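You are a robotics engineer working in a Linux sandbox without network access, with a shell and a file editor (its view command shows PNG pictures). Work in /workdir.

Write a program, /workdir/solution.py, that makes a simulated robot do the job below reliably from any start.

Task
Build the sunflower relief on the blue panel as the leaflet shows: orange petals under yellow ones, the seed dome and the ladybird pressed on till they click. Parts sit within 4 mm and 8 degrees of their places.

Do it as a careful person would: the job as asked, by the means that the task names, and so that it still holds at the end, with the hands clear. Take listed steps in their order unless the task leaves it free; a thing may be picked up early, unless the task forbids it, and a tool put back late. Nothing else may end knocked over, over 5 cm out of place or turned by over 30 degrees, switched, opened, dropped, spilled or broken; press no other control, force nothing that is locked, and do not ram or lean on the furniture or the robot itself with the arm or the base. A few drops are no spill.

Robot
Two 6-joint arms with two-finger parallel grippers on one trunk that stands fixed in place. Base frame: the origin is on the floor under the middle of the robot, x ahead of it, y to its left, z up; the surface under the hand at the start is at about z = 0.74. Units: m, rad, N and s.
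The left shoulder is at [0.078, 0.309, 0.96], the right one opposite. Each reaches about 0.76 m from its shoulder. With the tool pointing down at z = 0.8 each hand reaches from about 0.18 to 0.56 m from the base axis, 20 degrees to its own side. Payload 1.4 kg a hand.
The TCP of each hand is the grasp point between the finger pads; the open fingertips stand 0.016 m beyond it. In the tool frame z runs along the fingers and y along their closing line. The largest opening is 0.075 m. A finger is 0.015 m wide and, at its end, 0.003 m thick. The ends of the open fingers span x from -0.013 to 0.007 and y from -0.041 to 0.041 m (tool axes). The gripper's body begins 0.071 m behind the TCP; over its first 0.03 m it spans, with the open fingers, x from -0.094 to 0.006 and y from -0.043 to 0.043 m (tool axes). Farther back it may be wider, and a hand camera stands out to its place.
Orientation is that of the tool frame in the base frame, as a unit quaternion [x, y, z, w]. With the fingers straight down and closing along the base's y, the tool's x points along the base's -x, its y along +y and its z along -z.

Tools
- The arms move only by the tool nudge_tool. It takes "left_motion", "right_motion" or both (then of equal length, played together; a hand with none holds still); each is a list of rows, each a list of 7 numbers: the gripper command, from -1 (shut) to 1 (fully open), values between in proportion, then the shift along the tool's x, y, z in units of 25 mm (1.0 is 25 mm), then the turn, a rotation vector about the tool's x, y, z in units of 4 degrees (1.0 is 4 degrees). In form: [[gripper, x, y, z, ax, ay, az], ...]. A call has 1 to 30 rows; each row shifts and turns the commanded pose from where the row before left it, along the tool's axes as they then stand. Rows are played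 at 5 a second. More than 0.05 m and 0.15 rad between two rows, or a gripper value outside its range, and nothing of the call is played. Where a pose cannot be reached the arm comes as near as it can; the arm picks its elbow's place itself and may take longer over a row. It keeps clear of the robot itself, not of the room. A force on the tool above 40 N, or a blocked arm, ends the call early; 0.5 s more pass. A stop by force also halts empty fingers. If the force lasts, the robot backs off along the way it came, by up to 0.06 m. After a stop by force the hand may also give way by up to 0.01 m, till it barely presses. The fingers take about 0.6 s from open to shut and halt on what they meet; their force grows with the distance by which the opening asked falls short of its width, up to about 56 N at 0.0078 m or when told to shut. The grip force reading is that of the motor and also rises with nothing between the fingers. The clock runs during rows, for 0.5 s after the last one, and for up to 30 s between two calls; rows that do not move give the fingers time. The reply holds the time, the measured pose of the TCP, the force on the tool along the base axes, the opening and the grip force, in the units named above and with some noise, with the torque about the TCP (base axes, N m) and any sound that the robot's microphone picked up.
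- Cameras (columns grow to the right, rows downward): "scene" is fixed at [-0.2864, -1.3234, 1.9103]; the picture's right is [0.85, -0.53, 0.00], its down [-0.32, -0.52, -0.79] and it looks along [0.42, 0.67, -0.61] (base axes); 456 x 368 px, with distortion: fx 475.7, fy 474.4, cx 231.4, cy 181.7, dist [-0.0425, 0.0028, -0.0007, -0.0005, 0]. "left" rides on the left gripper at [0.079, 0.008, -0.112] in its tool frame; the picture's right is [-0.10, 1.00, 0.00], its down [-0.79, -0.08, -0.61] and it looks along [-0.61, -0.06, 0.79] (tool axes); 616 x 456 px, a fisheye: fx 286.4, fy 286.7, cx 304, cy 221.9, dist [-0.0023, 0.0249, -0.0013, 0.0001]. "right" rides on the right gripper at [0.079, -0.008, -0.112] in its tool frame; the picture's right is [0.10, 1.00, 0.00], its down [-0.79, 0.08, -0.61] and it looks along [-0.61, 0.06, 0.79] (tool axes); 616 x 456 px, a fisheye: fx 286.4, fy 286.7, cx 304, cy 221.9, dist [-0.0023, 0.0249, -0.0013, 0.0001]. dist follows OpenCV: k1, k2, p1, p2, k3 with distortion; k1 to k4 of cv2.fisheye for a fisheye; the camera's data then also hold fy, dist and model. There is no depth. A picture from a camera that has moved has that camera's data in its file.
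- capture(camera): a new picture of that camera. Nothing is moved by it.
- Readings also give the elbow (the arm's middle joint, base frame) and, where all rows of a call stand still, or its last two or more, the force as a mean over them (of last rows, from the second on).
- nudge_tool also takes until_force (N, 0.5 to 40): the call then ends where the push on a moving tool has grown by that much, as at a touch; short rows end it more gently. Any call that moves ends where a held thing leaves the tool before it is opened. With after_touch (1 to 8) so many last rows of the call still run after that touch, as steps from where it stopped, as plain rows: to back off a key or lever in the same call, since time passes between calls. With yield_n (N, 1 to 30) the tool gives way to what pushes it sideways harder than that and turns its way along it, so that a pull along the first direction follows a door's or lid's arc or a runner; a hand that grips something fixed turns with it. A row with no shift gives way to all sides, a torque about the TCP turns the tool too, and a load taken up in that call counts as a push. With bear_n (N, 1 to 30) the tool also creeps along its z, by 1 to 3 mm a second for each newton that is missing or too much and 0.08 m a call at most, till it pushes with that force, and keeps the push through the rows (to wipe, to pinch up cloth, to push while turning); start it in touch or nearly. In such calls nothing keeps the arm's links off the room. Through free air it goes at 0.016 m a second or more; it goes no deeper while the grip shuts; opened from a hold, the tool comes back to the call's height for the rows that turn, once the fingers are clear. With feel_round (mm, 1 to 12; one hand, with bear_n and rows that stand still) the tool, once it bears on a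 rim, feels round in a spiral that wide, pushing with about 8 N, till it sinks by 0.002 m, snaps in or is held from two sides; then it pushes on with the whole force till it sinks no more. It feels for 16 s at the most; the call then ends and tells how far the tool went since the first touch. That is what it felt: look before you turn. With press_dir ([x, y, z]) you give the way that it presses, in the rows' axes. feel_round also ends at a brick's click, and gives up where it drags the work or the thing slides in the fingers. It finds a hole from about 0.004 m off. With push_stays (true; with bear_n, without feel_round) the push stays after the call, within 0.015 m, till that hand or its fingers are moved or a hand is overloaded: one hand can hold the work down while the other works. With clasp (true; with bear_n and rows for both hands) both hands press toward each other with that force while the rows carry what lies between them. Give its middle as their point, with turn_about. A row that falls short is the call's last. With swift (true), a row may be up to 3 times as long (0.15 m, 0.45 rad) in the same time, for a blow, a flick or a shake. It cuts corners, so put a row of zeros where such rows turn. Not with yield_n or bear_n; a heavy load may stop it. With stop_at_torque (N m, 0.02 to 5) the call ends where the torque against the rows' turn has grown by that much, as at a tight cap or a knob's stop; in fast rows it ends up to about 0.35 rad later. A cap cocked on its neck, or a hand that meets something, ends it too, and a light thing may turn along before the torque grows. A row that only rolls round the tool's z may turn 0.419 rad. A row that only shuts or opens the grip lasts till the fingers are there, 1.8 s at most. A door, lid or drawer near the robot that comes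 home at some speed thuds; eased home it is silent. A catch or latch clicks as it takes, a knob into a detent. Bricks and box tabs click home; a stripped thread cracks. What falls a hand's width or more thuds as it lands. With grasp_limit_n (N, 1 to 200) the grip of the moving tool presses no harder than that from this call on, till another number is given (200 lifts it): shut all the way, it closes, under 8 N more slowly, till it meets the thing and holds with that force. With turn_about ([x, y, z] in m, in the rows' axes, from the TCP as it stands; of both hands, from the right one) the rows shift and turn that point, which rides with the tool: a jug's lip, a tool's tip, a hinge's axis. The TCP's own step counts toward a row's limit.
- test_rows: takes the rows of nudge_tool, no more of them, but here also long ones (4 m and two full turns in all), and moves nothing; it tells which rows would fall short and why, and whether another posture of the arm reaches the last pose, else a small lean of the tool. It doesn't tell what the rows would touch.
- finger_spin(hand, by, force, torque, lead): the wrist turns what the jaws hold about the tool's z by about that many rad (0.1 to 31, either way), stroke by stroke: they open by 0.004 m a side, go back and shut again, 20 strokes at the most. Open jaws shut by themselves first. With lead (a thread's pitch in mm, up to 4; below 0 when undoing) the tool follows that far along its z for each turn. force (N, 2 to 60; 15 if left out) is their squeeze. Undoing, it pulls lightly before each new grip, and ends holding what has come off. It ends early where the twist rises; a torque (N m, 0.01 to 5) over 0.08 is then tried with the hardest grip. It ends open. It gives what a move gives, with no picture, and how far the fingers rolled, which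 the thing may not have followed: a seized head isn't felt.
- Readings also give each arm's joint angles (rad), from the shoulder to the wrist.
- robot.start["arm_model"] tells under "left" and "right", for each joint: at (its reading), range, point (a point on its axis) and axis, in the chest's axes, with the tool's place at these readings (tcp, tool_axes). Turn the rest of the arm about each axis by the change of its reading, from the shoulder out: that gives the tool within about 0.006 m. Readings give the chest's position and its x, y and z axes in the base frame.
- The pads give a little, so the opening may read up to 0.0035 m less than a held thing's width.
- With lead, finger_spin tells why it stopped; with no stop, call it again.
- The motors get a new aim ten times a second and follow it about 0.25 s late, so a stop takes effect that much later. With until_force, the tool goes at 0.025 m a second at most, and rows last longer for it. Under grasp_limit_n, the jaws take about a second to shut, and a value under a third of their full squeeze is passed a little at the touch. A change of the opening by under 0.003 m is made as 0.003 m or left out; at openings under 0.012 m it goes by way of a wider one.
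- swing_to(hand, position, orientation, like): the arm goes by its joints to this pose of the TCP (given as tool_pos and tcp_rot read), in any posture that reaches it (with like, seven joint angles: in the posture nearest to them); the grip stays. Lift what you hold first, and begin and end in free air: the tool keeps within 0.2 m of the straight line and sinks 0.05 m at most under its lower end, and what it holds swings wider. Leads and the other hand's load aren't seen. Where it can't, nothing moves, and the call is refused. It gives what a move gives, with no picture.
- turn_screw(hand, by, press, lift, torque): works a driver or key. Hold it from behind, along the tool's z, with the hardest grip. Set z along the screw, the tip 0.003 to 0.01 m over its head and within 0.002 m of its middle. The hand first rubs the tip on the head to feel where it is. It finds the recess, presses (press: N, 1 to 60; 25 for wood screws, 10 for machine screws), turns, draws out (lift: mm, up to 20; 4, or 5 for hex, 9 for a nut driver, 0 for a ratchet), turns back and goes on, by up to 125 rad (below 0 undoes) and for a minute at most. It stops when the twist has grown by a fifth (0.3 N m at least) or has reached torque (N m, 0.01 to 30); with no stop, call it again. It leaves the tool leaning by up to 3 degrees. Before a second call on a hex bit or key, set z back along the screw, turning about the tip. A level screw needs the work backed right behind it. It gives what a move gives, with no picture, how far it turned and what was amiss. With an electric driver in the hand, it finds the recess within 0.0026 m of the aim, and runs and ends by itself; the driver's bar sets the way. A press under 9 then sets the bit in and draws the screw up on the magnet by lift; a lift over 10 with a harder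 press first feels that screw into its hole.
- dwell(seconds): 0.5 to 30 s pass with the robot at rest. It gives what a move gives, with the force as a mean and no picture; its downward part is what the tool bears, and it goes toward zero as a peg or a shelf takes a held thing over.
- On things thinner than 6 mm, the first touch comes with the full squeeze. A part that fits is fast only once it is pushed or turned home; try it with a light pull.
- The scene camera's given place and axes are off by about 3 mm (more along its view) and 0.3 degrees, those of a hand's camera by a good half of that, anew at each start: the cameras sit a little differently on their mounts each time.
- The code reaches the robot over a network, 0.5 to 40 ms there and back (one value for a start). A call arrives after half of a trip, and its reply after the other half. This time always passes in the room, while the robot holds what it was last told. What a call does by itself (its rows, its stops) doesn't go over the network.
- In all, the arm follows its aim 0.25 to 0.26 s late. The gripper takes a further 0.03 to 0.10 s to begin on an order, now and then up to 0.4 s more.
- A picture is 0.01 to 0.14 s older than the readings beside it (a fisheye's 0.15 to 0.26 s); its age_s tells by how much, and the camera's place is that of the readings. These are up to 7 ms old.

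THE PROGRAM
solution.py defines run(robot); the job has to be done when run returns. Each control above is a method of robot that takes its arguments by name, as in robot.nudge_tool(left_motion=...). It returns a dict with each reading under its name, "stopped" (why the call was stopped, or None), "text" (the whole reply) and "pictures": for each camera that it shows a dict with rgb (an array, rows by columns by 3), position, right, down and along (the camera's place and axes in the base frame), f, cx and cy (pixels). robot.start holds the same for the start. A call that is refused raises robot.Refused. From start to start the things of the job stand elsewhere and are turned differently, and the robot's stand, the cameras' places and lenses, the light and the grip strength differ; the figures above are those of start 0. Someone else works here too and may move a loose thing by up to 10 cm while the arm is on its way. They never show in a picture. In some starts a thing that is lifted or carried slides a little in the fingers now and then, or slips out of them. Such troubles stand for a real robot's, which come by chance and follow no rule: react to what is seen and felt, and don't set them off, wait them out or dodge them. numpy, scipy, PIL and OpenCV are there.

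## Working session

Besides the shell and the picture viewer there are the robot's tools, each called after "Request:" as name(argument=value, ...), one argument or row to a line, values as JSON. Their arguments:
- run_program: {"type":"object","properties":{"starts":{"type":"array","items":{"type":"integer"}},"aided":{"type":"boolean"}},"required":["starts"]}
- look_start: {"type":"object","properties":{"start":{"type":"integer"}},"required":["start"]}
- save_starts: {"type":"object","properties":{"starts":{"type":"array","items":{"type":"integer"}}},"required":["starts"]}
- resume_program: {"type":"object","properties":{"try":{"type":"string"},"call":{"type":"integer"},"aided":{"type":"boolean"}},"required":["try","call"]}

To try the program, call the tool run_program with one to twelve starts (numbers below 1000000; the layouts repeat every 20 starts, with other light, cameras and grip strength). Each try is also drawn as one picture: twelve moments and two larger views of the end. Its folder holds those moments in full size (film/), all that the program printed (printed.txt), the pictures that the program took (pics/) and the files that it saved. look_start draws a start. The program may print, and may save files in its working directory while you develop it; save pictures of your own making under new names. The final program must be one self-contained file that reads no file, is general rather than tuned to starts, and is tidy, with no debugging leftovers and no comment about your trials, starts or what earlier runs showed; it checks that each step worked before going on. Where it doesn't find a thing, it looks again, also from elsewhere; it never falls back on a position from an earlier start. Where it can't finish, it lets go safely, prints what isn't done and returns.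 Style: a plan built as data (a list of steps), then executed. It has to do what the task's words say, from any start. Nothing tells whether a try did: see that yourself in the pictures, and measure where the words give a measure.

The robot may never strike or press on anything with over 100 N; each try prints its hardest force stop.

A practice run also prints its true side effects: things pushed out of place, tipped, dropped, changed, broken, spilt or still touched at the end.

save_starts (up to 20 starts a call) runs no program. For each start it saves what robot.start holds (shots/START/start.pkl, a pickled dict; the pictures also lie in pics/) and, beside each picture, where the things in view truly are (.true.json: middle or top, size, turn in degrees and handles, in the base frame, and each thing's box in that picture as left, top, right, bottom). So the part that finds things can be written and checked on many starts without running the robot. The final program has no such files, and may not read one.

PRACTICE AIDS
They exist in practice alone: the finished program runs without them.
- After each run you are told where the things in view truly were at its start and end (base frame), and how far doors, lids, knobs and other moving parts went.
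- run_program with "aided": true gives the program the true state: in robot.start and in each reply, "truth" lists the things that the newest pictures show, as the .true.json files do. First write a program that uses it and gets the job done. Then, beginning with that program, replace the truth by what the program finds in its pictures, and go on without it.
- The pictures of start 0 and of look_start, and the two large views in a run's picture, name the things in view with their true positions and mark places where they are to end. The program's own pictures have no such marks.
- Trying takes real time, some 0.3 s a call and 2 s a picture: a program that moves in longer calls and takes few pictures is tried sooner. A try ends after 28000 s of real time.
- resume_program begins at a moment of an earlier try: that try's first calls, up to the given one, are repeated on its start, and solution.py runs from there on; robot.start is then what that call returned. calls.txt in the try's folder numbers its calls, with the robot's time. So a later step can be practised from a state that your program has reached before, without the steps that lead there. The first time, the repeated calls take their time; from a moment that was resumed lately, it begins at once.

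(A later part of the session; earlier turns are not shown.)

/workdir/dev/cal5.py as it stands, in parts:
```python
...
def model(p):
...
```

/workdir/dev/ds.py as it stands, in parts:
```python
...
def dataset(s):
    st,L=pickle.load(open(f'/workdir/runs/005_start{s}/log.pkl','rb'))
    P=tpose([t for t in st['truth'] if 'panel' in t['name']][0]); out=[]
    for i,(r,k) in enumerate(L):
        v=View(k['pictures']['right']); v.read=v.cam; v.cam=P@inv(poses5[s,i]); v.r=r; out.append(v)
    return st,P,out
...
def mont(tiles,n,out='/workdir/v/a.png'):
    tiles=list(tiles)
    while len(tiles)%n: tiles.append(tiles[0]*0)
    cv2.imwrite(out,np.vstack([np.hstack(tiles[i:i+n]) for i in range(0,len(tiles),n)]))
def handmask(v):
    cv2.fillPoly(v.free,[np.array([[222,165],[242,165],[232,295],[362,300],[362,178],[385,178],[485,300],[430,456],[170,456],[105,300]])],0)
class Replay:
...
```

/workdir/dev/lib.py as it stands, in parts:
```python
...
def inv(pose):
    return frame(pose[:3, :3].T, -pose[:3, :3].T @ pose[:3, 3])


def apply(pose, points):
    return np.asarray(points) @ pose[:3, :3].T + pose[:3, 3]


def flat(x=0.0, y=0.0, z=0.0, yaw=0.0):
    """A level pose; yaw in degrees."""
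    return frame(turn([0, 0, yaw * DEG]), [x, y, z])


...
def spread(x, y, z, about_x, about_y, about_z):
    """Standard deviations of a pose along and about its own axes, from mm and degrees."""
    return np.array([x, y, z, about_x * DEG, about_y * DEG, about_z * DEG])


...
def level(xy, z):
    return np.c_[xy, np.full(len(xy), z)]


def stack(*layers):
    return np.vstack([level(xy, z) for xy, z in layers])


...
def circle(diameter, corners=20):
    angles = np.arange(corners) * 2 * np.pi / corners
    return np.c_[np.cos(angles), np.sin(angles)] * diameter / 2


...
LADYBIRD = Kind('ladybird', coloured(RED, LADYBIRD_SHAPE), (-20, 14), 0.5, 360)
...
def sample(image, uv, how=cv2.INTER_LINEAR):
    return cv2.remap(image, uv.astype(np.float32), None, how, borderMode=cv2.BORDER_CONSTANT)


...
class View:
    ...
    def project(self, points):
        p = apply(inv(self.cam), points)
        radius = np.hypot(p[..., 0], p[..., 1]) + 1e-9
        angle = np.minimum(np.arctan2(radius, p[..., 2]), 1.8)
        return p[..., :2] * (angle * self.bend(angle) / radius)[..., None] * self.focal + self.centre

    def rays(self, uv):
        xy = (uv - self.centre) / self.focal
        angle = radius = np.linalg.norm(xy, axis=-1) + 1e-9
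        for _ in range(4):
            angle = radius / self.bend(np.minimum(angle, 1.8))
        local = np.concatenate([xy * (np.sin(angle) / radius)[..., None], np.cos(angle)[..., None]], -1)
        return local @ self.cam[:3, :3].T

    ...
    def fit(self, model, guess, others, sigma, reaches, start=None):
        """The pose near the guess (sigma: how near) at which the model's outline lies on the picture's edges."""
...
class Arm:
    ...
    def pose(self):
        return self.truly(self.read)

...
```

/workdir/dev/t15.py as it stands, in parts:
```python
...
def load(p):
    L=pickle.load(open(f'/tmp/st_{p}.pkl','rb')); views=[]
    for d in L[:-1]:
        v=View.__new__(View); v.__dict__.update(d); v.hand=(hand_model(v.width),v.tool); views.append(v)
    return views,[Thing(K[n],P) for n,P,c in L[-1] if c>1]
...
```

View /workdir/v/a.png

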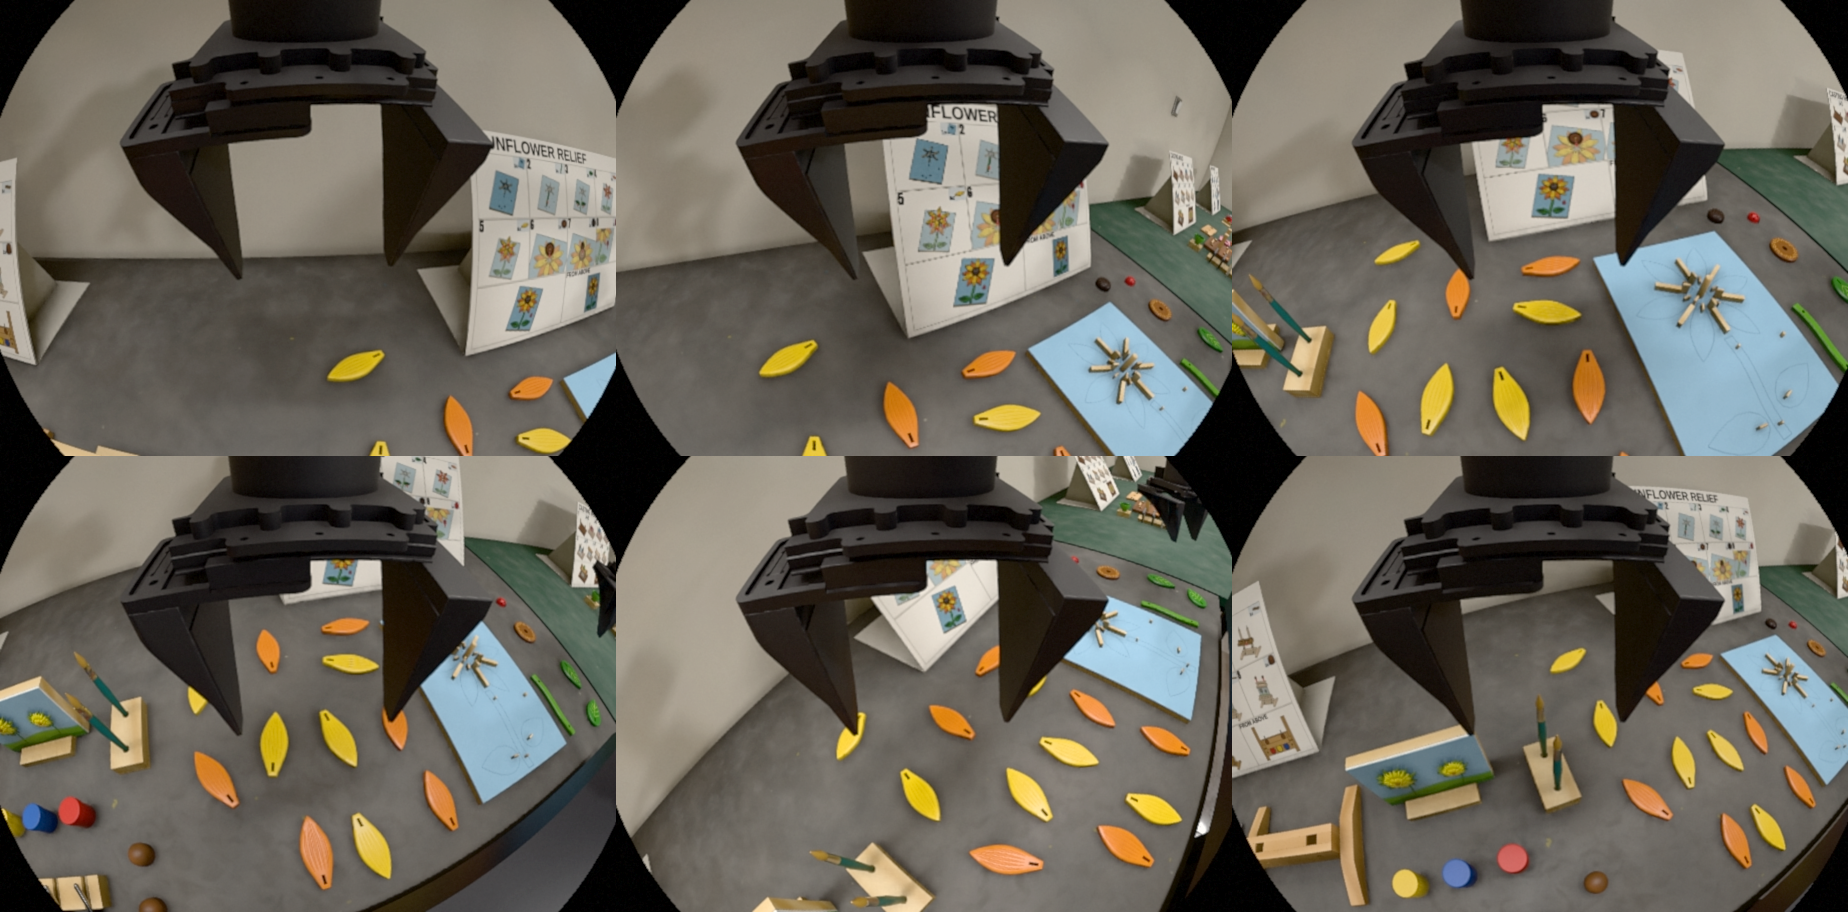

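```bash
cd /workdir/dev; cat > t16.py <<'E'
from t15 import *
views,things=load('010_start19'); 
def tri(obs):
    A=0;b=0
    for v,(u,w) in obs:
        d=views[v].rays(np.array([615.-u,455-w])); P=np.eye(3)-np.outer(d,d); A=A+P; b=b+P@views[v].cam[:3,3]
    return np.linalg.solve(A,b)
print(tri([(8,(1248-1232,274)),(9,(74,652-456)),(10,(810-616,853-456)),(11,(1540-1232,695-456))]))
print(tri([(9,(66,693-456)),(10,(850-616,901-456)),(11,(1556-1232,733-456))]))
print('painting',tri([(9,(41,678-456)),(11,(1484-1232,733-456))]))
print(things[0].pose[:3,3])
E
python t16.py
```

```text
[431.16 255.84 884.2 ]
[385.81 256.9  881.77]
painting [427.13 314.81 861.84]
[ 347.71 -242.74  752.  ]
```

```bash
cd /workdir/dev; cat > t14.py <<'E'
from ds import *
T=[]
for s,ii in ((13,(104,106,108,111,113,115)),):
    r=Replay(f'../runs/010_start{s}/log.pkl')
    for i in ii:
        im=r.log[i+1][2]['pictures']['right']['rgb'][::-1,::-1][180:380,200:400]
        im=cv2.resize((255*(im/255)**.6).astype(np.uint8)[...,::-1],None,fx=2.5,fy=2.5,interpolation=cv2.INTER_CUBIC); cv2.putText(im,f'{s}:{i}',(3,15),0,.5,(255,255,255)); T.append(im)
mont(T,3)
E
python t14.py
```

```text
(no output)
```

View /workdir/v/a.png

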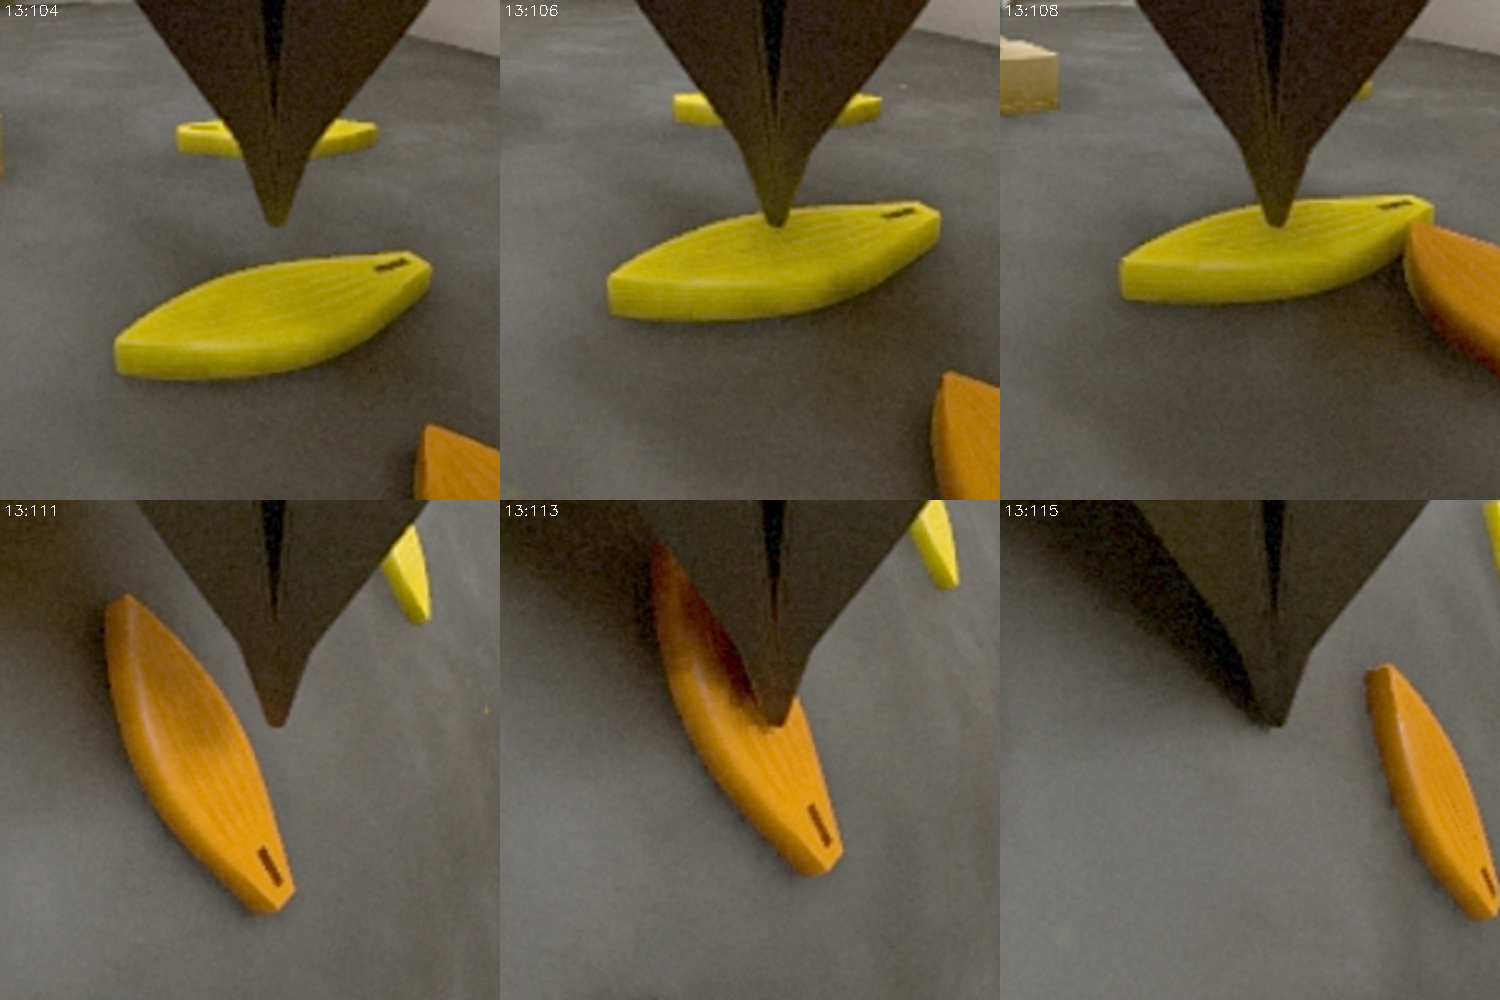

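```bash
cd /workdir/dev; cat > t17.py <<'E'
from ds import *
T=[]
for s,ii in ((16,((71,452-300,148),(75,748-600,133),(95,150,165),(89,148,133))),(19,((94,1058-900,450-300),)),(13,((72,448-300,752-600),(76,750-600,728-600),(102,1352-1200,763-600)))):
    r=Replay(f'../runs/010_start{s}/log.pkl')
    for i,x,y in ii:
        im=r.log[i+1][2]['pictures']['right']['rgb'][::-1,::-1][130+y-32:130+y+32,160+x-32:160+x+32]
        im=cv2.resize((255*(im/255)**.6).astype(np.uint8)[...,::-1],None,fx=6,fy=6,interpolation=cv2.INTER_CUBIC); cv2.putText(im,f'{s}:{i}',(3,15),0,.5,(255,255,255)); T.append(im)
mont(T,4)
E
python t17.py; cat shape.py | head -90
```

```text
from ds import *
def inset(xy,d):
    a=unit(xy-np.roll(xy,1,0)); b=unit(np.roll(xy,-1,0)-xy); na=a[:,::-1]*[-1,1]; nb=b[:,::-1]*[-1,1]
    return xy+d*(na+nb)/(1+(na*nb).sum(1))[:,None]
def plate(half,zs,ins,z,bi=0,bz=1):
    o=mirrored(half); return stack((inset(o,bi),0),(o,bz),(o,zs),(inset(o,ins),z))
PX=[-40,-27,-14,-7,0,7,14,21,28,35,40.5]
def petal(g): return [plate([(g.x0,g.w0)]+[(x,getattr(g,f'w{i}')) for i,x in enumerate(PX) if 0<i<10]+[(g.x1,0)],g.zs,g.ins,g.z,g.bi)]
P_petal=dict(x0=-40,x1=40.5,zs=7.5,ins=1.,z=9,bi=.1,**{f'w{i}':float(np.interp(x+53,*np.array(PRINTED_PETAL).T)) for i,x in enumerate(PX[:-1])})
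LX=[-36.5,-34,-30,-25,-19,-12,-5,2,10,20,29,37]
def leaf(g): return [plate([(g.x0,g.w0)]+[(x,getattr(g,f'w{i}')) for i,x in enumerate(LX) if 0<i<11]+[(g.x1,0)],g.zs,g.ins,g.z,g.bi)]
P_leaf=dict(x0=-36.5,x1=37,zs=7.5,ins=1.,z=9,bi=.1,**{f'w{i}':float(np.interp(x+24.6,*np.array(PRINTED_LEAF).T)) for i,x in enumerate(LX[:-1])})
def stem(g):
    t=np.linspace(0,1,13); m=np.c_[g.l*(t-.5),g.a*np.sin(2*np.pi*t)]; out=[]
    for i in range(12):
        q=lambda w: np.array([m[i]-[0,w],m[i+1]-[0,w],m[i+1]+[0,w],m[i]+[0,w]])
        out.append(stack((q(g.w/2),0),(q(g.w/2),g.zs),(q(g.w/2-g.ins),g.z)))
    return out
P_stem=dict(l=132,a=2.93,w=12.7,zs=7,ins=1,z=8)
def ring(g): return [stack((circle(g.d,32),0),(circle(g.d,32),g.zs),(circle(g.d-2*g.ins,32),g.z))]
P_ring=dict(d=58,zs=7,ins=1,z=8)
def dome(g): return [lathe((g.d0,0),(g.d1,g.z1),(g.d1*.9,g.z2),(g.d1*.7,g.z3),(g.d1*.35,g.z4))]
P_dome=dict(d0=34,d1=34,z1=9,z2=13,z3=16,z4=18)
def lady(g): return [stack(*[(circle(1)*[g.l*s,g.w*s],z) for s,z in((g.s0,0),(1,g.z1),(.9,g.z2),(.7,g.z3),(.35,g.z4))])]
P_lady=dict(l=25,w=22,s0=1,z1=5,z2=9,z3=12,z4=14)
def finger(g,width):
    tip=lambda x0,t,z,y0=0,x1=g.xf: level(np.array([[x1,y0],[x0,y0],[x0,t],[x1,t]]),z)
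    xb=lambda z: g.xb-(16-z)*g.sl
    A=np.vstack([tip(xb(16),g.t0,16),tip(xb(g.z1),g.t1,g.z1,0,g.xf1)])
    B=np.vstack([tip(xb(g.z1),g.t1,g.z1,0,g.xf1),tip(xb(g.z2),g.t2,g.z2,g.y2,g.xf1),tip(xb(g.z2),g.t3,-58,g.y2,g.xf1)])
    return [(S+[0,width/2,0])*[1,s,1] for s in (1,-1) for S in (A,B)]
P_finger=dict(xf=6.5,xf1=6.5,xb=-5,sl=1.,t0=2.5,z1=-12,t1=8,z2=-45,t2=22,t3=23,y2=0.)
def G(p): return type('o',(),p)
def dpoints(fn,p,keys,X,*a):
    V=np.vstack(fn(G(p),*a)); dV=np.stack([(np.vstack(fn(G({**p,k:p[k]+.01}),*a))-V)/.01 for k in keys],-1)
    out=[]
    for x in X:
        d=V-x; L=np.linalg.norm(d,axis=1); k=np.argsort(L)[:60]; u=unit(d[k]); c=u@u.T; i,j=np.unravel_index(c.argmin(),c.shape); i,j=k[i],k[j]
        out.append((dV[i]*L[j]+dV[j]*L[i])/(L[i]+L[j]))
    return np.array(out)
def bundle(fn,p,inst,fixed,reaches,sig=spread(.1,.1,.1,.05,.05,.05),free=(0,1,5),sp=1.):
    """inst: list of dict(pose,colour,views=[(view,others,args)])"""
    keys=[k for k in p if k not in fixed]; K=len(keys); nf=len(free)
    for reach in reaches:
        N=K+nf*len(inst); H=np.diag(np.r_[np.full(K,sp**-2.),np.tile([.05 if f<3 else 20 for f in free],len(inst))]); b=np.zeros(N); st=[]
        for n,I in enumerate(inst):
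            for v,others,a in I['views']:
                M=Model([Solid(s,I['colour']) for s in fn(G(p),*a)]); pose=I['pose']
                X,nr,off,ok,_=v.edges(M,pose,others,reach)
                if ok.sum()<10: continue
                fr=ok.mean(); X,nr,off=X[ok],nr[ok],off[ok]; uv=v.project(apply(pose,X))
                g=np.stack([((v.project(apply(pose,X+.01*e))-uv)*nr).sum(1)/.01 for e in np.eye(3)],1); Jp=np.c_[g,np.cross(X,g)]
                J=np.zeros((len(X),N)); J[:,:K]=np.einsum('nc,nck->nk',g,dpoints(fn,p,keys,X,*a)); J[:,K+nf*n:K+nf*n+nf]=Jp[:,free]
                sc=max(.3,reach/4); e=off
                for _ in range(2):
                    w=1/(sc*sc+e*e)/3; A=Jp.T@(Jp*w[:,None])+np.diag(sig**-2.); d=np.linalg.solve(A,Jp.T@(w*off)); e=off-Jp@d
                B=Jp.T@(J*w[:,None]); H+=J.T@(J*w[:,None])-B.T@np.linalg.solve(A,B); b+=J.T@(w*e); st.append((np.median(abs(e)),fr,len(X)))
        d=np.linalg.solve(H,b)
        for k,x in zip(keys,d): p[k]+=x
        for n,I in enumerate(inst):
            t=np.zeros(6); t[list(free)]=d[K+nf*n:K+nf*n+nf]; I['pose']=I['pose']@twist(t)
        print(reach,len(st),np.mean(st,0),abs(d[:K]).max().round(2))
    print({k:round(float(x),2) for k,x in p.items()}); print('  sd',np.sqrt(np.diag(np.linalg.inv(H)))[:K])
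if __name__=='__main__':
    pos={16:[(255,-399,0),(449,-543,-40),(561,-326,0)],8:[(469,-266,0),(423,-400,130),(394,-302,0)],5:[(412,-530,0),(515,-465,0),(618,-495,0)],6:[(358,-408,0),(519,-494,-45),(444,-372,0)]}
    inst={k:[] for k in ['petal','leaf','stem','ring','dome','lady']}
    for s in pos:
        st,P,V=dataset(s)
        for v in V: handmask(v)
        th=[(t['name'].split()[1],{'or':ORANGE,'ye':YELLOW}.get(t['name'][:2],GREEN),tpose(t)) for t in st['truth'] if 'panel' not in t['name'] and 'ring' not in t['name'] and not(s==5 and 'stem' in t['name'])]
        th+=[(k,c,flat(p[0],p[1],740,p[2])) for k,c,p in zip(['dome','lady','ring'],[BROWN,RED,TAN],pos[s])]
        for k,c,M in th:
            vs=[(np.linalg.norm(v.cam[:3,3]-M[:3,3]),v) for v in V if sample(v.free,v.project(apply(M,level(circle(40),5)))[None],0).min()>0]
            vs=[(v,[(PANEL,P)],()) for d,v in sorted(vs,key=lambda x:x[0])[:8] if d<(260 if k=='petal' else 330)]
            if len(vs)>1: inst[k].append(dict(pose=M,colour=c,views=vs))
    for k in sys.argv[1:]:
        print(k,len(inst[k])); bundle(globals()[k],globals()['P_'+k],inst[k],{'petal':['x0'],'leaf':['x0']}.get(k,[]),[6,4,3,2,2,2],sp=.7)
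        M=lambda c: Model([Solid(s,c) for s in globals()[k](G(globals()['P_'+k]))])
        T=[crop(v,I['pose'][:3,3],*{'petal':(75,2),'leaf':(75,2),'stem':(150,1),'ring':(75,2)}.get(k,(30,5)),pts=apply(I['pose'],v.edges(M(I['colour']),I['pose'],o,2)[0])) for I in inst[k][:5] for v,o,_ in I['views'][:2]]
        mont(T,5,f'/workdir/v/s_{k}.png')
```

View /workdir/v/a.png

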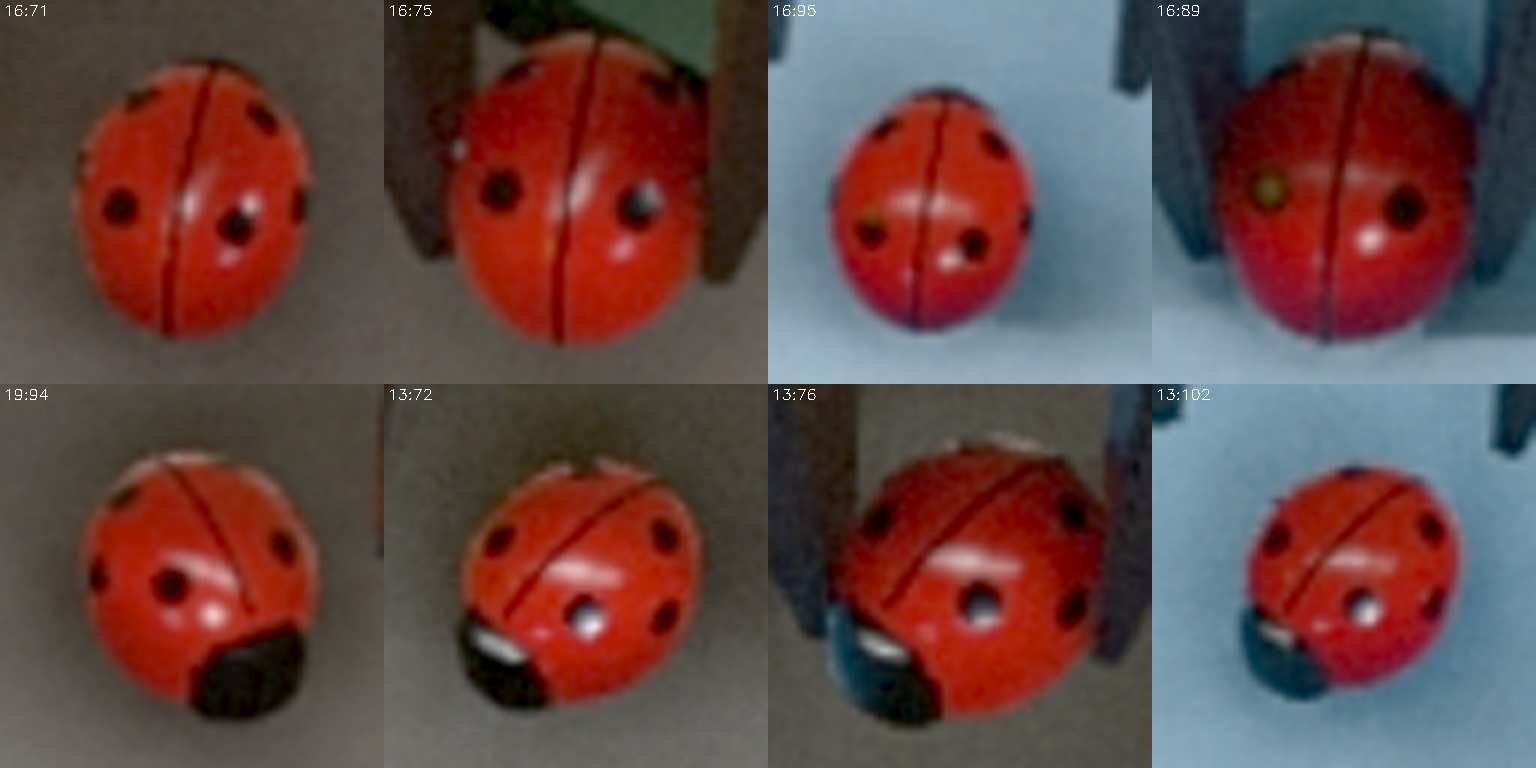

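```bash
cd /workdir/dev; cat > t17.py <<'E'
from ds import *
pos={16:(449,-543,-40),8:(423,-400,130),5:(515,-465,0),6:(519,-494,-45)}
S=LADYBIRD.model.solids[0]; T=[]
for s in pos:
    st,P,V=dataset(s)
    M=flat(*pos[s][:2],740,pos[s][2])
    for v in V: handmask(v)
    vs=sorted([(np.linalg.norm(v.cam[:3,3]-M[:3,3]),v) for v in V if sample(v.free,v.project(apply(M,level(circle(40),5)))[None],0).min()>0],key=lambda x:x[0])[:4]
    for d,v in vs:
        f=v.fit(LADYBIRD.model,M,[],spread(4,4,.2,.1,.1,.1),(7,4,2,2))
        gx,gy=np.meshgrid(np.arange(-16,16,.125),np.arange(16,-16,-.125)); top=np.stack([gx,gy,0*gx],-1).reshape(-1,3)
        up=S.planes[S.planes[:,2]>.05]; top[:,2]=(-(top@up[:,:3].T+up[:,3])/up[:,2]).min(1).clip(3)
        im=sample(v.rgb,v.project(apply(f.pose,top)).reshape(*gx.shape,2),cv2.INTER_CUBIC)
        im=(255*(im.clip(0,255)/255)**.6).astype(np.uint8)[...,::-1].copy(); e=apply(inv(f.pose),v.cam[:3,3]); cv2.putText(im,f'{s} {e.round()}',(3,15),0,.45,(255,255,255)); T.append(im)
    while len(T)%4: T.append(T[0]*0)
mont(T,4)
E
python t17.py
```

```text
(no output)
```

View /workdir/v/a.png

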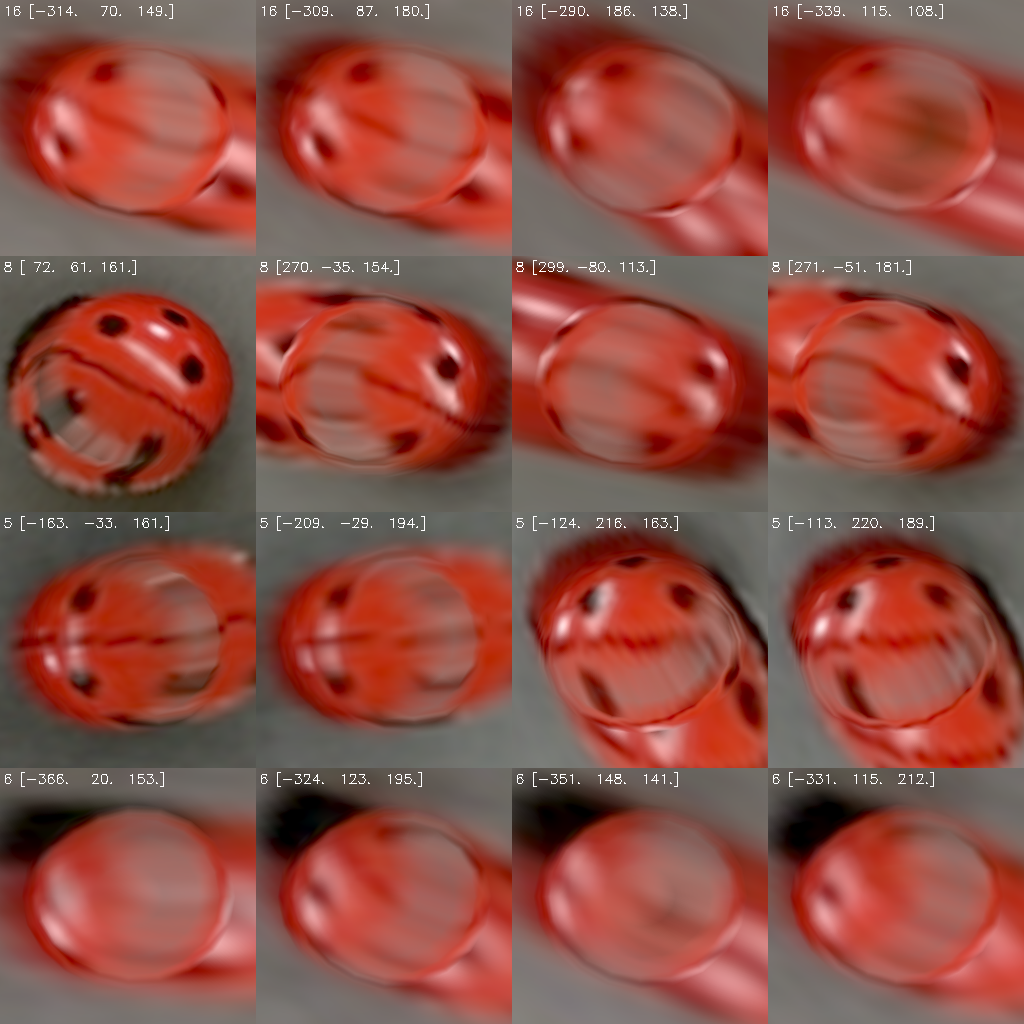

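```bash
cd /workdir; ls; ls src exp dev; wc -l src/*.py; cat src/a_geom.py src/b_models.py
```

```text
build.py
dev
exp
kin.py
mont.py
pics
runs
shots
solution.py
src
start0
tab.py
up.py
v
dev:
armcal.py
base0.py
cal1.py
cal2.py
cal3.py
cal4.py
cal5.pkl
cal5.py
ds.py
g1.py
lib.py
mk.py
ortho.npy
ov.py
parts1.py
poses1.pkl
shape.py
small.pkl
small.py
t1.py
t10.py
t11.py
t12.py
t14.py
t15.py
t16.py
t17.py
t2.py
t3.py
t4.py
t5.py
t6.py
t7.py
t8.py
t9.py
vis0.py

exp:
e1.py
e2.py
e3.py
rec.py

src:
a_geom.py
b_models.py
c_vision.py
d_arm.py
e_world.py
   81 src/a_geom.py
  190 src/b_models.py
  218 src/c_vision.py
  131 src/d_arm.py
  160 src/e_world.py
  780 total
"""Builds the sunflower relief with two arms, guided by the hand cameras.

Lengths are in mm, poses are 4x4 matrices in the base frame. Every thing has a model made of convex
solids; its pose is found by laying the model's outline on the edges in a picture.
"""
from functools import lru_cache
from itertools import product

import cv2
import numpy as np
from scipy.spatial import ConvexHull
from scipy.spatial.transform import Rotation

DEG = np.pi / 180


# ---------------------------------------------------------------- geometry

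def frame(rot=np.eye(3), pos=(0, 0, 0)):
    pose = np.eye(4)
    pose[:3, :3], pose[:3, 3] = rot, pos
    return pose


def turn(vector):
    return cv2.Rodrigues(np.array(vector, float))[0]


def inv(pose):
    return frame(pose[:3, :3].T, -pose[:3, :3].T @ pose[:3, 3])


def apply(pose, points):
    return np.asarray(points) @ pose[:3, :3].T + pose[:3, 3]


def flat(x=0.0, y=0.0, z=0.0, yaw=0.0):
    """A level pose; yaw in degrees."""
    return frame(turn([0, 0, yaw * DEG]), [x, y, z])


def twist(six):
    return frame(turn(six[3:]), six[:3])


def untwist(pose):
    return np.r_[pose[:3, 3], Rotation.from_matrix(pose[:3, :3]).as_rotvec()]


def adjoint(pose):
    """Carries a twist from the pose's own frame into the frame that it is given in."""
    rot = pose[:3, :3]
    return np.block([[rot, np.cross(pose[:3, 3], rot.T).T], [np.zeros((3, 3)), rot]])


def yaw_of(pose):
    return np.arctan2(pose[1, 0] - pose[0, 1], pose[0, 0] + pose[1, 1]) / DEG


def tilt_of(pose):
    return np.arccos(np.clip(pose[2, 2], -1, 1)) / DEG


def raised(pose, height):
    return flat(z=height) @ pose


def apart(a, b):
    """Distance between two poses as seen from above."""
    return np.linalg.norm(a[:2, 3] - b[:2, 3])


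def unit(vector):
    return vector / (np.linalg.norm(vector, axis=-1, keepdims=True) + 1e-12)


def spread(x, y, z, about_x, about_y, about_z):
    """Standard deviations of a pose along and about its own axes, from mm and degrees."""
    return np.array([x, y, z, about_x * DEG, about_y * DEG, about_z * DEG])


# ---------------------------------------------------------------- models

COLOURS = np.array([(70, 66, 60), (130, 180, 215), (185, 145, 80), (225, 115, 30), (235, 190, 25),
                    (72, 140, 30), (135, 82, 28), (48, 26, 18), (200, 25, 20), (20, 21, 23)], float)
GREY, BLUE, WOOD, ORANGE, YELLOW, GREEN, TAN, BROWN, RED, BLACK = range(10)


class Solid:
    """A convex body of one colour. One that isn't traced only hides what lies behind it."""

    def __init__(self, points, colour, traced=True):
        hull = ConvexHull(points)
        self.points, self.colour, self.traced = hull.points[hull.vertices], colour, traced
        self.planes = np.unique(hull.equations.round(4), axis=0)

    def hit(self, eye, rays):
        """The distance at which each ray enters."""
        slope = rays @ self.planes[:, :3].T + 1e-12
        distance = -(self.planes[:, :3] @ eye + self.planes[:, 3]) / slope
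        enter, leave = np.where(slope < 0, distance, 0).max(1), np.where(slope > 0, distance, np.inf).min(1)
        return np.where(enter < leave, enter, np.inf)

    def rim(self, eye):
        """The corners that make up the silhouette, in order."""
        to = unit(self.points - eye)
        axis = unit(to.max(0) + to.min(0))
        first = unit(np.cross(axis, [0.3, 0.9, 0.1]))
        picture = 1e3 * to @ np.c_[first, np.cross(axis, first)] / np.maximum(to @ axis, 1e-3)[:, None]
        return self.points[cv2.convexHull(picture.astype(np.float32), returnPoints=False)[:, 0]]


class Model:
    def __init__(self, solids, lines=()):
        self.solids, self.lines = solids, lines
        self.centres = np.array([(solid.points.min(0) + solid.points.max(0)) / 2 for solid in solids])
        self.radii = np.array([np.linalg.norm(np.ptp(solid.points, axis=0)) / 2 for solid in solids])

    def outline(self, eye, step):
        """Points on the silhouettes and printed lines, a step (rad) apart, their directions and which are printed."""
        loops = [(solid.rim(eye), False) for solid in self.solids if solid.traced]
        points, ways, printed = [], [], []
        for loop, is_printed in loops + [(line, True) for line in self.lines]:
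            sides = np.roll(loop, -1, 0) - loop
            angles = np.linalg.norm(unit(loop + sides - eye) - unit(loop - eye), axis=1) + 1e-9
            ends = np.cumsum(angles)
            marks = np.arange(step / 2, ends[-1], step * (2 if is_printed or ends[-1] > 2 else 1))
            i = np.searchsorted(ends, marks)
            points.append(loop[i] + (1 - (ends[i] - marks) / angles[i])[:, None] * sides[i])
            ways.append(unit(sides[i]))
            printed.append(np.full(len(i), is_printed))
        return np.vstack(points), np.vstack(ways), np.concatenate(printed)


def level(xy, z):
    return np.c_[xy, np.full(len(xy), z)]


def stack(*layers):
    return np.vstack([level(xy, z) for xy, z in layers])


def rect(length, width):
    return np.array([[1, 1], [-1, 1], [-1, -1], [1, -1]]) * [length / 2, width / 2]


def circle(diameter, corners=20):
    angles = np.arange(corners) * 2 * np.pi / corners
    return np.c_[np.cos(angles), np.sin(angles)] * diameter / 2


def mirrored(half):
    half = np.array(half, float)
    return np.vstack([half * [1, -1], half[half[:, 1] > 0][::-1]])


def lathe(*layers):
    return stack(*[(circle(diameter), z) for diameter, z in layers])


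def tab(height):
    return stack((rect(10, 3), 0), (rect(10, 3), height - 1), (rect(9.4, 1.6), height))


def pin(diameter, height, chamfer):
    return lathe((diameter, 0), (diameter, height - 1.85), (diameter - 2 * chamfer, height))


# The panel's frame: the middle of its face, x toward the flower.
TABLE_Z, PANEL_THICKNESS = 740.0, 12.0
FLOWER = flat(50.2, 0)
PETAL_TAB = flat(23, 0)
LEAF_TABS = (flat(-124.04, 25.72, 0, 80.06), flat(-111.45, -25.37, 0, -75.83))
STEM_PINS = (flat(-132.5, 2.17), flat(-33.36, -2.1))
LADYBIRD_PIN = flat(-47.9, -75.06)
PRINTED_PETAL = ((13.04, 4.18), (39.6, 13.36), (52, 15.4), (64, 14.55), (76.07, 10.56), (86.64, 5.28), (93.83, 0))
PRINTED_LEAF = ((-11.94, 5.13), (-5.87, 13.26), (5.08, 19.68), (19.07, 21.13), (32.9, 17.7), (47.2, 10.53), (62, 0))


def panel_model():
    face = rect(310, 220)
    rib = stack((rect(34, 5.9), 0), (rect(34, 5.9), 9.1)) + [45, 0, 0]
    wood = [apply(FLOWER, pin(10.1, 34.5, 1.2)), apply(LADYBIRD_PIN, pin(6.1, 6.85, 0.55))]
    wood += [apply(at, tab(8)) for at in LEAF_TABS] + [apply(at, pin(4.1, 7.2, 0.5)) for at in STEM_PINS]
    lines = [apply(at, level(mirrored(PRINTED_LEAF), 0)) for at in LEAF_TABS]
    for angle in range(0, 360, 60):
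        upper, lower = FLOWER @ flat(yaw=angle), FLOWER @ flat(yaw=angle + 30)
        wood += [apply(upper, rib), apply(upper @ PETAL_TAB, tab(17)), apply(lower @ PETAL_TAB, tab(8))]
        lines.append(apply(lower, level(mirrored(PRINTED_PETAL), 0)))
    t = np.linspace(0, 1, 17)
    middle = np.c_[-149.28 + 132.39 * t, 2.93 * np.sin(2 * np.pi * t)]
    lines.append(level(np.vstack([middle - [0, 6.37], middle[::-1] + [0, 6.37]]), 0))
    slab = [Solid(stack((face, 0), (face, -0.05)), BLUE),
            Solid(stack((face, -0.05), (face, -PANEL_THICKNESS)), WOOD, traced=False)]
    return Model(slab + [Solid(points, WOOD) for points in wood], lines)


def plate(half, bevel):
    """A flat part from half of its outline, with its upper and lower edges broken."""
    rim = mirrored(half)
    before, after = (unit(d)[:, ::-1] * [-1, 1] for d in (rim - np.roll(rim, 1, 0), np.roll(rim, -1, 0) - rim))
    inner = rim + bevel * (before + after) / (1 + (before * after).sum(1))[:, None]
    return stack((inner, 0), (rim, 1), (rim, 7.6), (inner, 8.35))


def stem_pieces():
    t = np.linspace(0, 1, 13)
    middle, side = np.c_[131.2 * (t - 0.5), 2.9 * np.sin(2 * np.pi * t)], [0, 6.2]
    quads = [np.array([a - side, b - side, b + side, a + side]) for a, b in zip(middle, middle[1:])]
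    return [stack((quad, 0), (quad, 8.2)) for quad in quads]


def finger_pieces(width):
    """Both fingers in the tool's frame, at this opening."""
    tip, knee, heel, root = (level([(6.5, inner), (back, inner), (back, outer), (6.5, outer)], z)
                             for z, back, inner, outer in ((16, -6, 0, 2.76), (-10.5, -30.5, 0.6, 7.47),
                                                           (-48.4, -57.4, 3.7, 23.2), (-70, -75, 3.7, 23.4)))
    return [(np.vstack(layers) + [0, width / 2, 0]) * [1, side, 1]
            for side in (1, -1) for layers in ((tip, knee), (knee, heel, root))]


@lru_cache(None)
def hand_model(width):
    body = stack((rect(102, 134) - [43, 0], -67), (rect(102, 134) - [43, 0], -170))
    return Model([Solid(points, BLACK) for points in finger_pieces(width)] + [Solid(body, BLACK, traced=False)])


class Kind:
    """A kind of thing: its model (lying on its base at z = 0), its hues (degrees) and least saturation,
    and the turn (degrees) that leaves it looking the same, 0 if it is round."""

    def __init__(self, name, model, hues, saturation, symmetry, slot=None, values=(0.6, 99)):
        self.name, self.model, self.hues, self.saturation, self.symmetry = name, model, hues, saturation, symmetry
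        self.slot, self.values = slot, values
        self.points = np.vstack([solid.points for solid in model.solids])
        self.radius = np.linalg.norm(self.points[:, :2], axis=1).max()
        self.height = self.points[:, 2].max()

    def footprint(self, yaw, size, grid):
        """The thing from above, on a square of so many cells from its middle to its edge."""
        mask = np.zeros((2 * size + 1, 2 * size + 1), np.uint8)
        for solid in self.model.solids:
            cells = apply(flat(yaw=yaw), solid.points)[:, :2] / grid + size
            cv2.fillConvexPoly(mask, cv2.convexHull((cells * 16).round().astype(np.int32)), 1, shift=4)
        return mask


def coloured(colour, *pieces):
    return Model([Solid(points, colour) for points in pieces])


PETAL_SHAPE = plate(((-40, 4.24), (-27, 8.74), (-14, 13.18), (-7, 14.69), (0, 15.41), (7, 15), (14, 13.55),
                     (21, 11.12), (28, 8.01), (35, 4.11), (40.06, 0)), 0.75)
LEAF_SHAPE = plate(((-36.5, 4.56), (-34, 8.68), (-30, 13.21), (-25, 16.95), (-19, 19.54), (-12, 20.7), (-5, 20.85),
                    (2, 19.53), (10, 16.81), (20, 11.78), (29, 5.94), (36.67, 0)), 1.0)
RING_SHAPE = stack((circle(57.2, 32), 0), (circle(57.2, 32), 7.5), (circle(55, 32), 8.15))
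DOME_SHAPE = lathe((33.6, 0), (34, 8.3), (30.6, 11.95), (23.8, 14.25), (11.9, 16.5))
LADYBIRD_SHAPE = lathe((0.94, 0), (1, 5.7), (0.9, 9.7), (0.7, 12.6), (0.35, 14.7)) * [25.1, 21.9, 1]

PANEL = Kind('panel', panel_model(), (180, 240), 0.15, 360)
STEM = Kind('stem', coloured(GREEN, *stem_pieces()), (65, 125), 0.2, 180)
LEAF = Kind('leaf', coloured(GREEN, LEAF_SHAPE), (60, 125), 0.25, 360, slot=-24.56)
ORANGE_PETAL = Kind('orange petal', coloured(ORANGE, PETAL_SHAPE), (8, 36), 0.4, 360, slot=-30.0)
YELLOW_PETAL = Kind('yellow petal', coloured(YELLOW, PETAL_SHAPE), (38, 64), 0.4, 360, slot=-30.0)
RING = Kind('seed ring', coloured(TAN, RING_SHAPE), (12, 52), 0.4, 0)
DOME = Kind('seed dome', coloured(BROWN, DOME_SHAPE), (-25, 40), 0.27, 0, values=(0, 1.4))
LADYBIRD = Kind('ladybird', coloured(RED, LADYBIRD_SHAPE), (-20, 14), 0.5, 360)
SLAB = Model(PANEL.model.solids[:2])
PARTS = (STEM, LEAF, ORANGE_PETAL, YELLOW_PETAL, RING, DOME, LADYBIRD)
```

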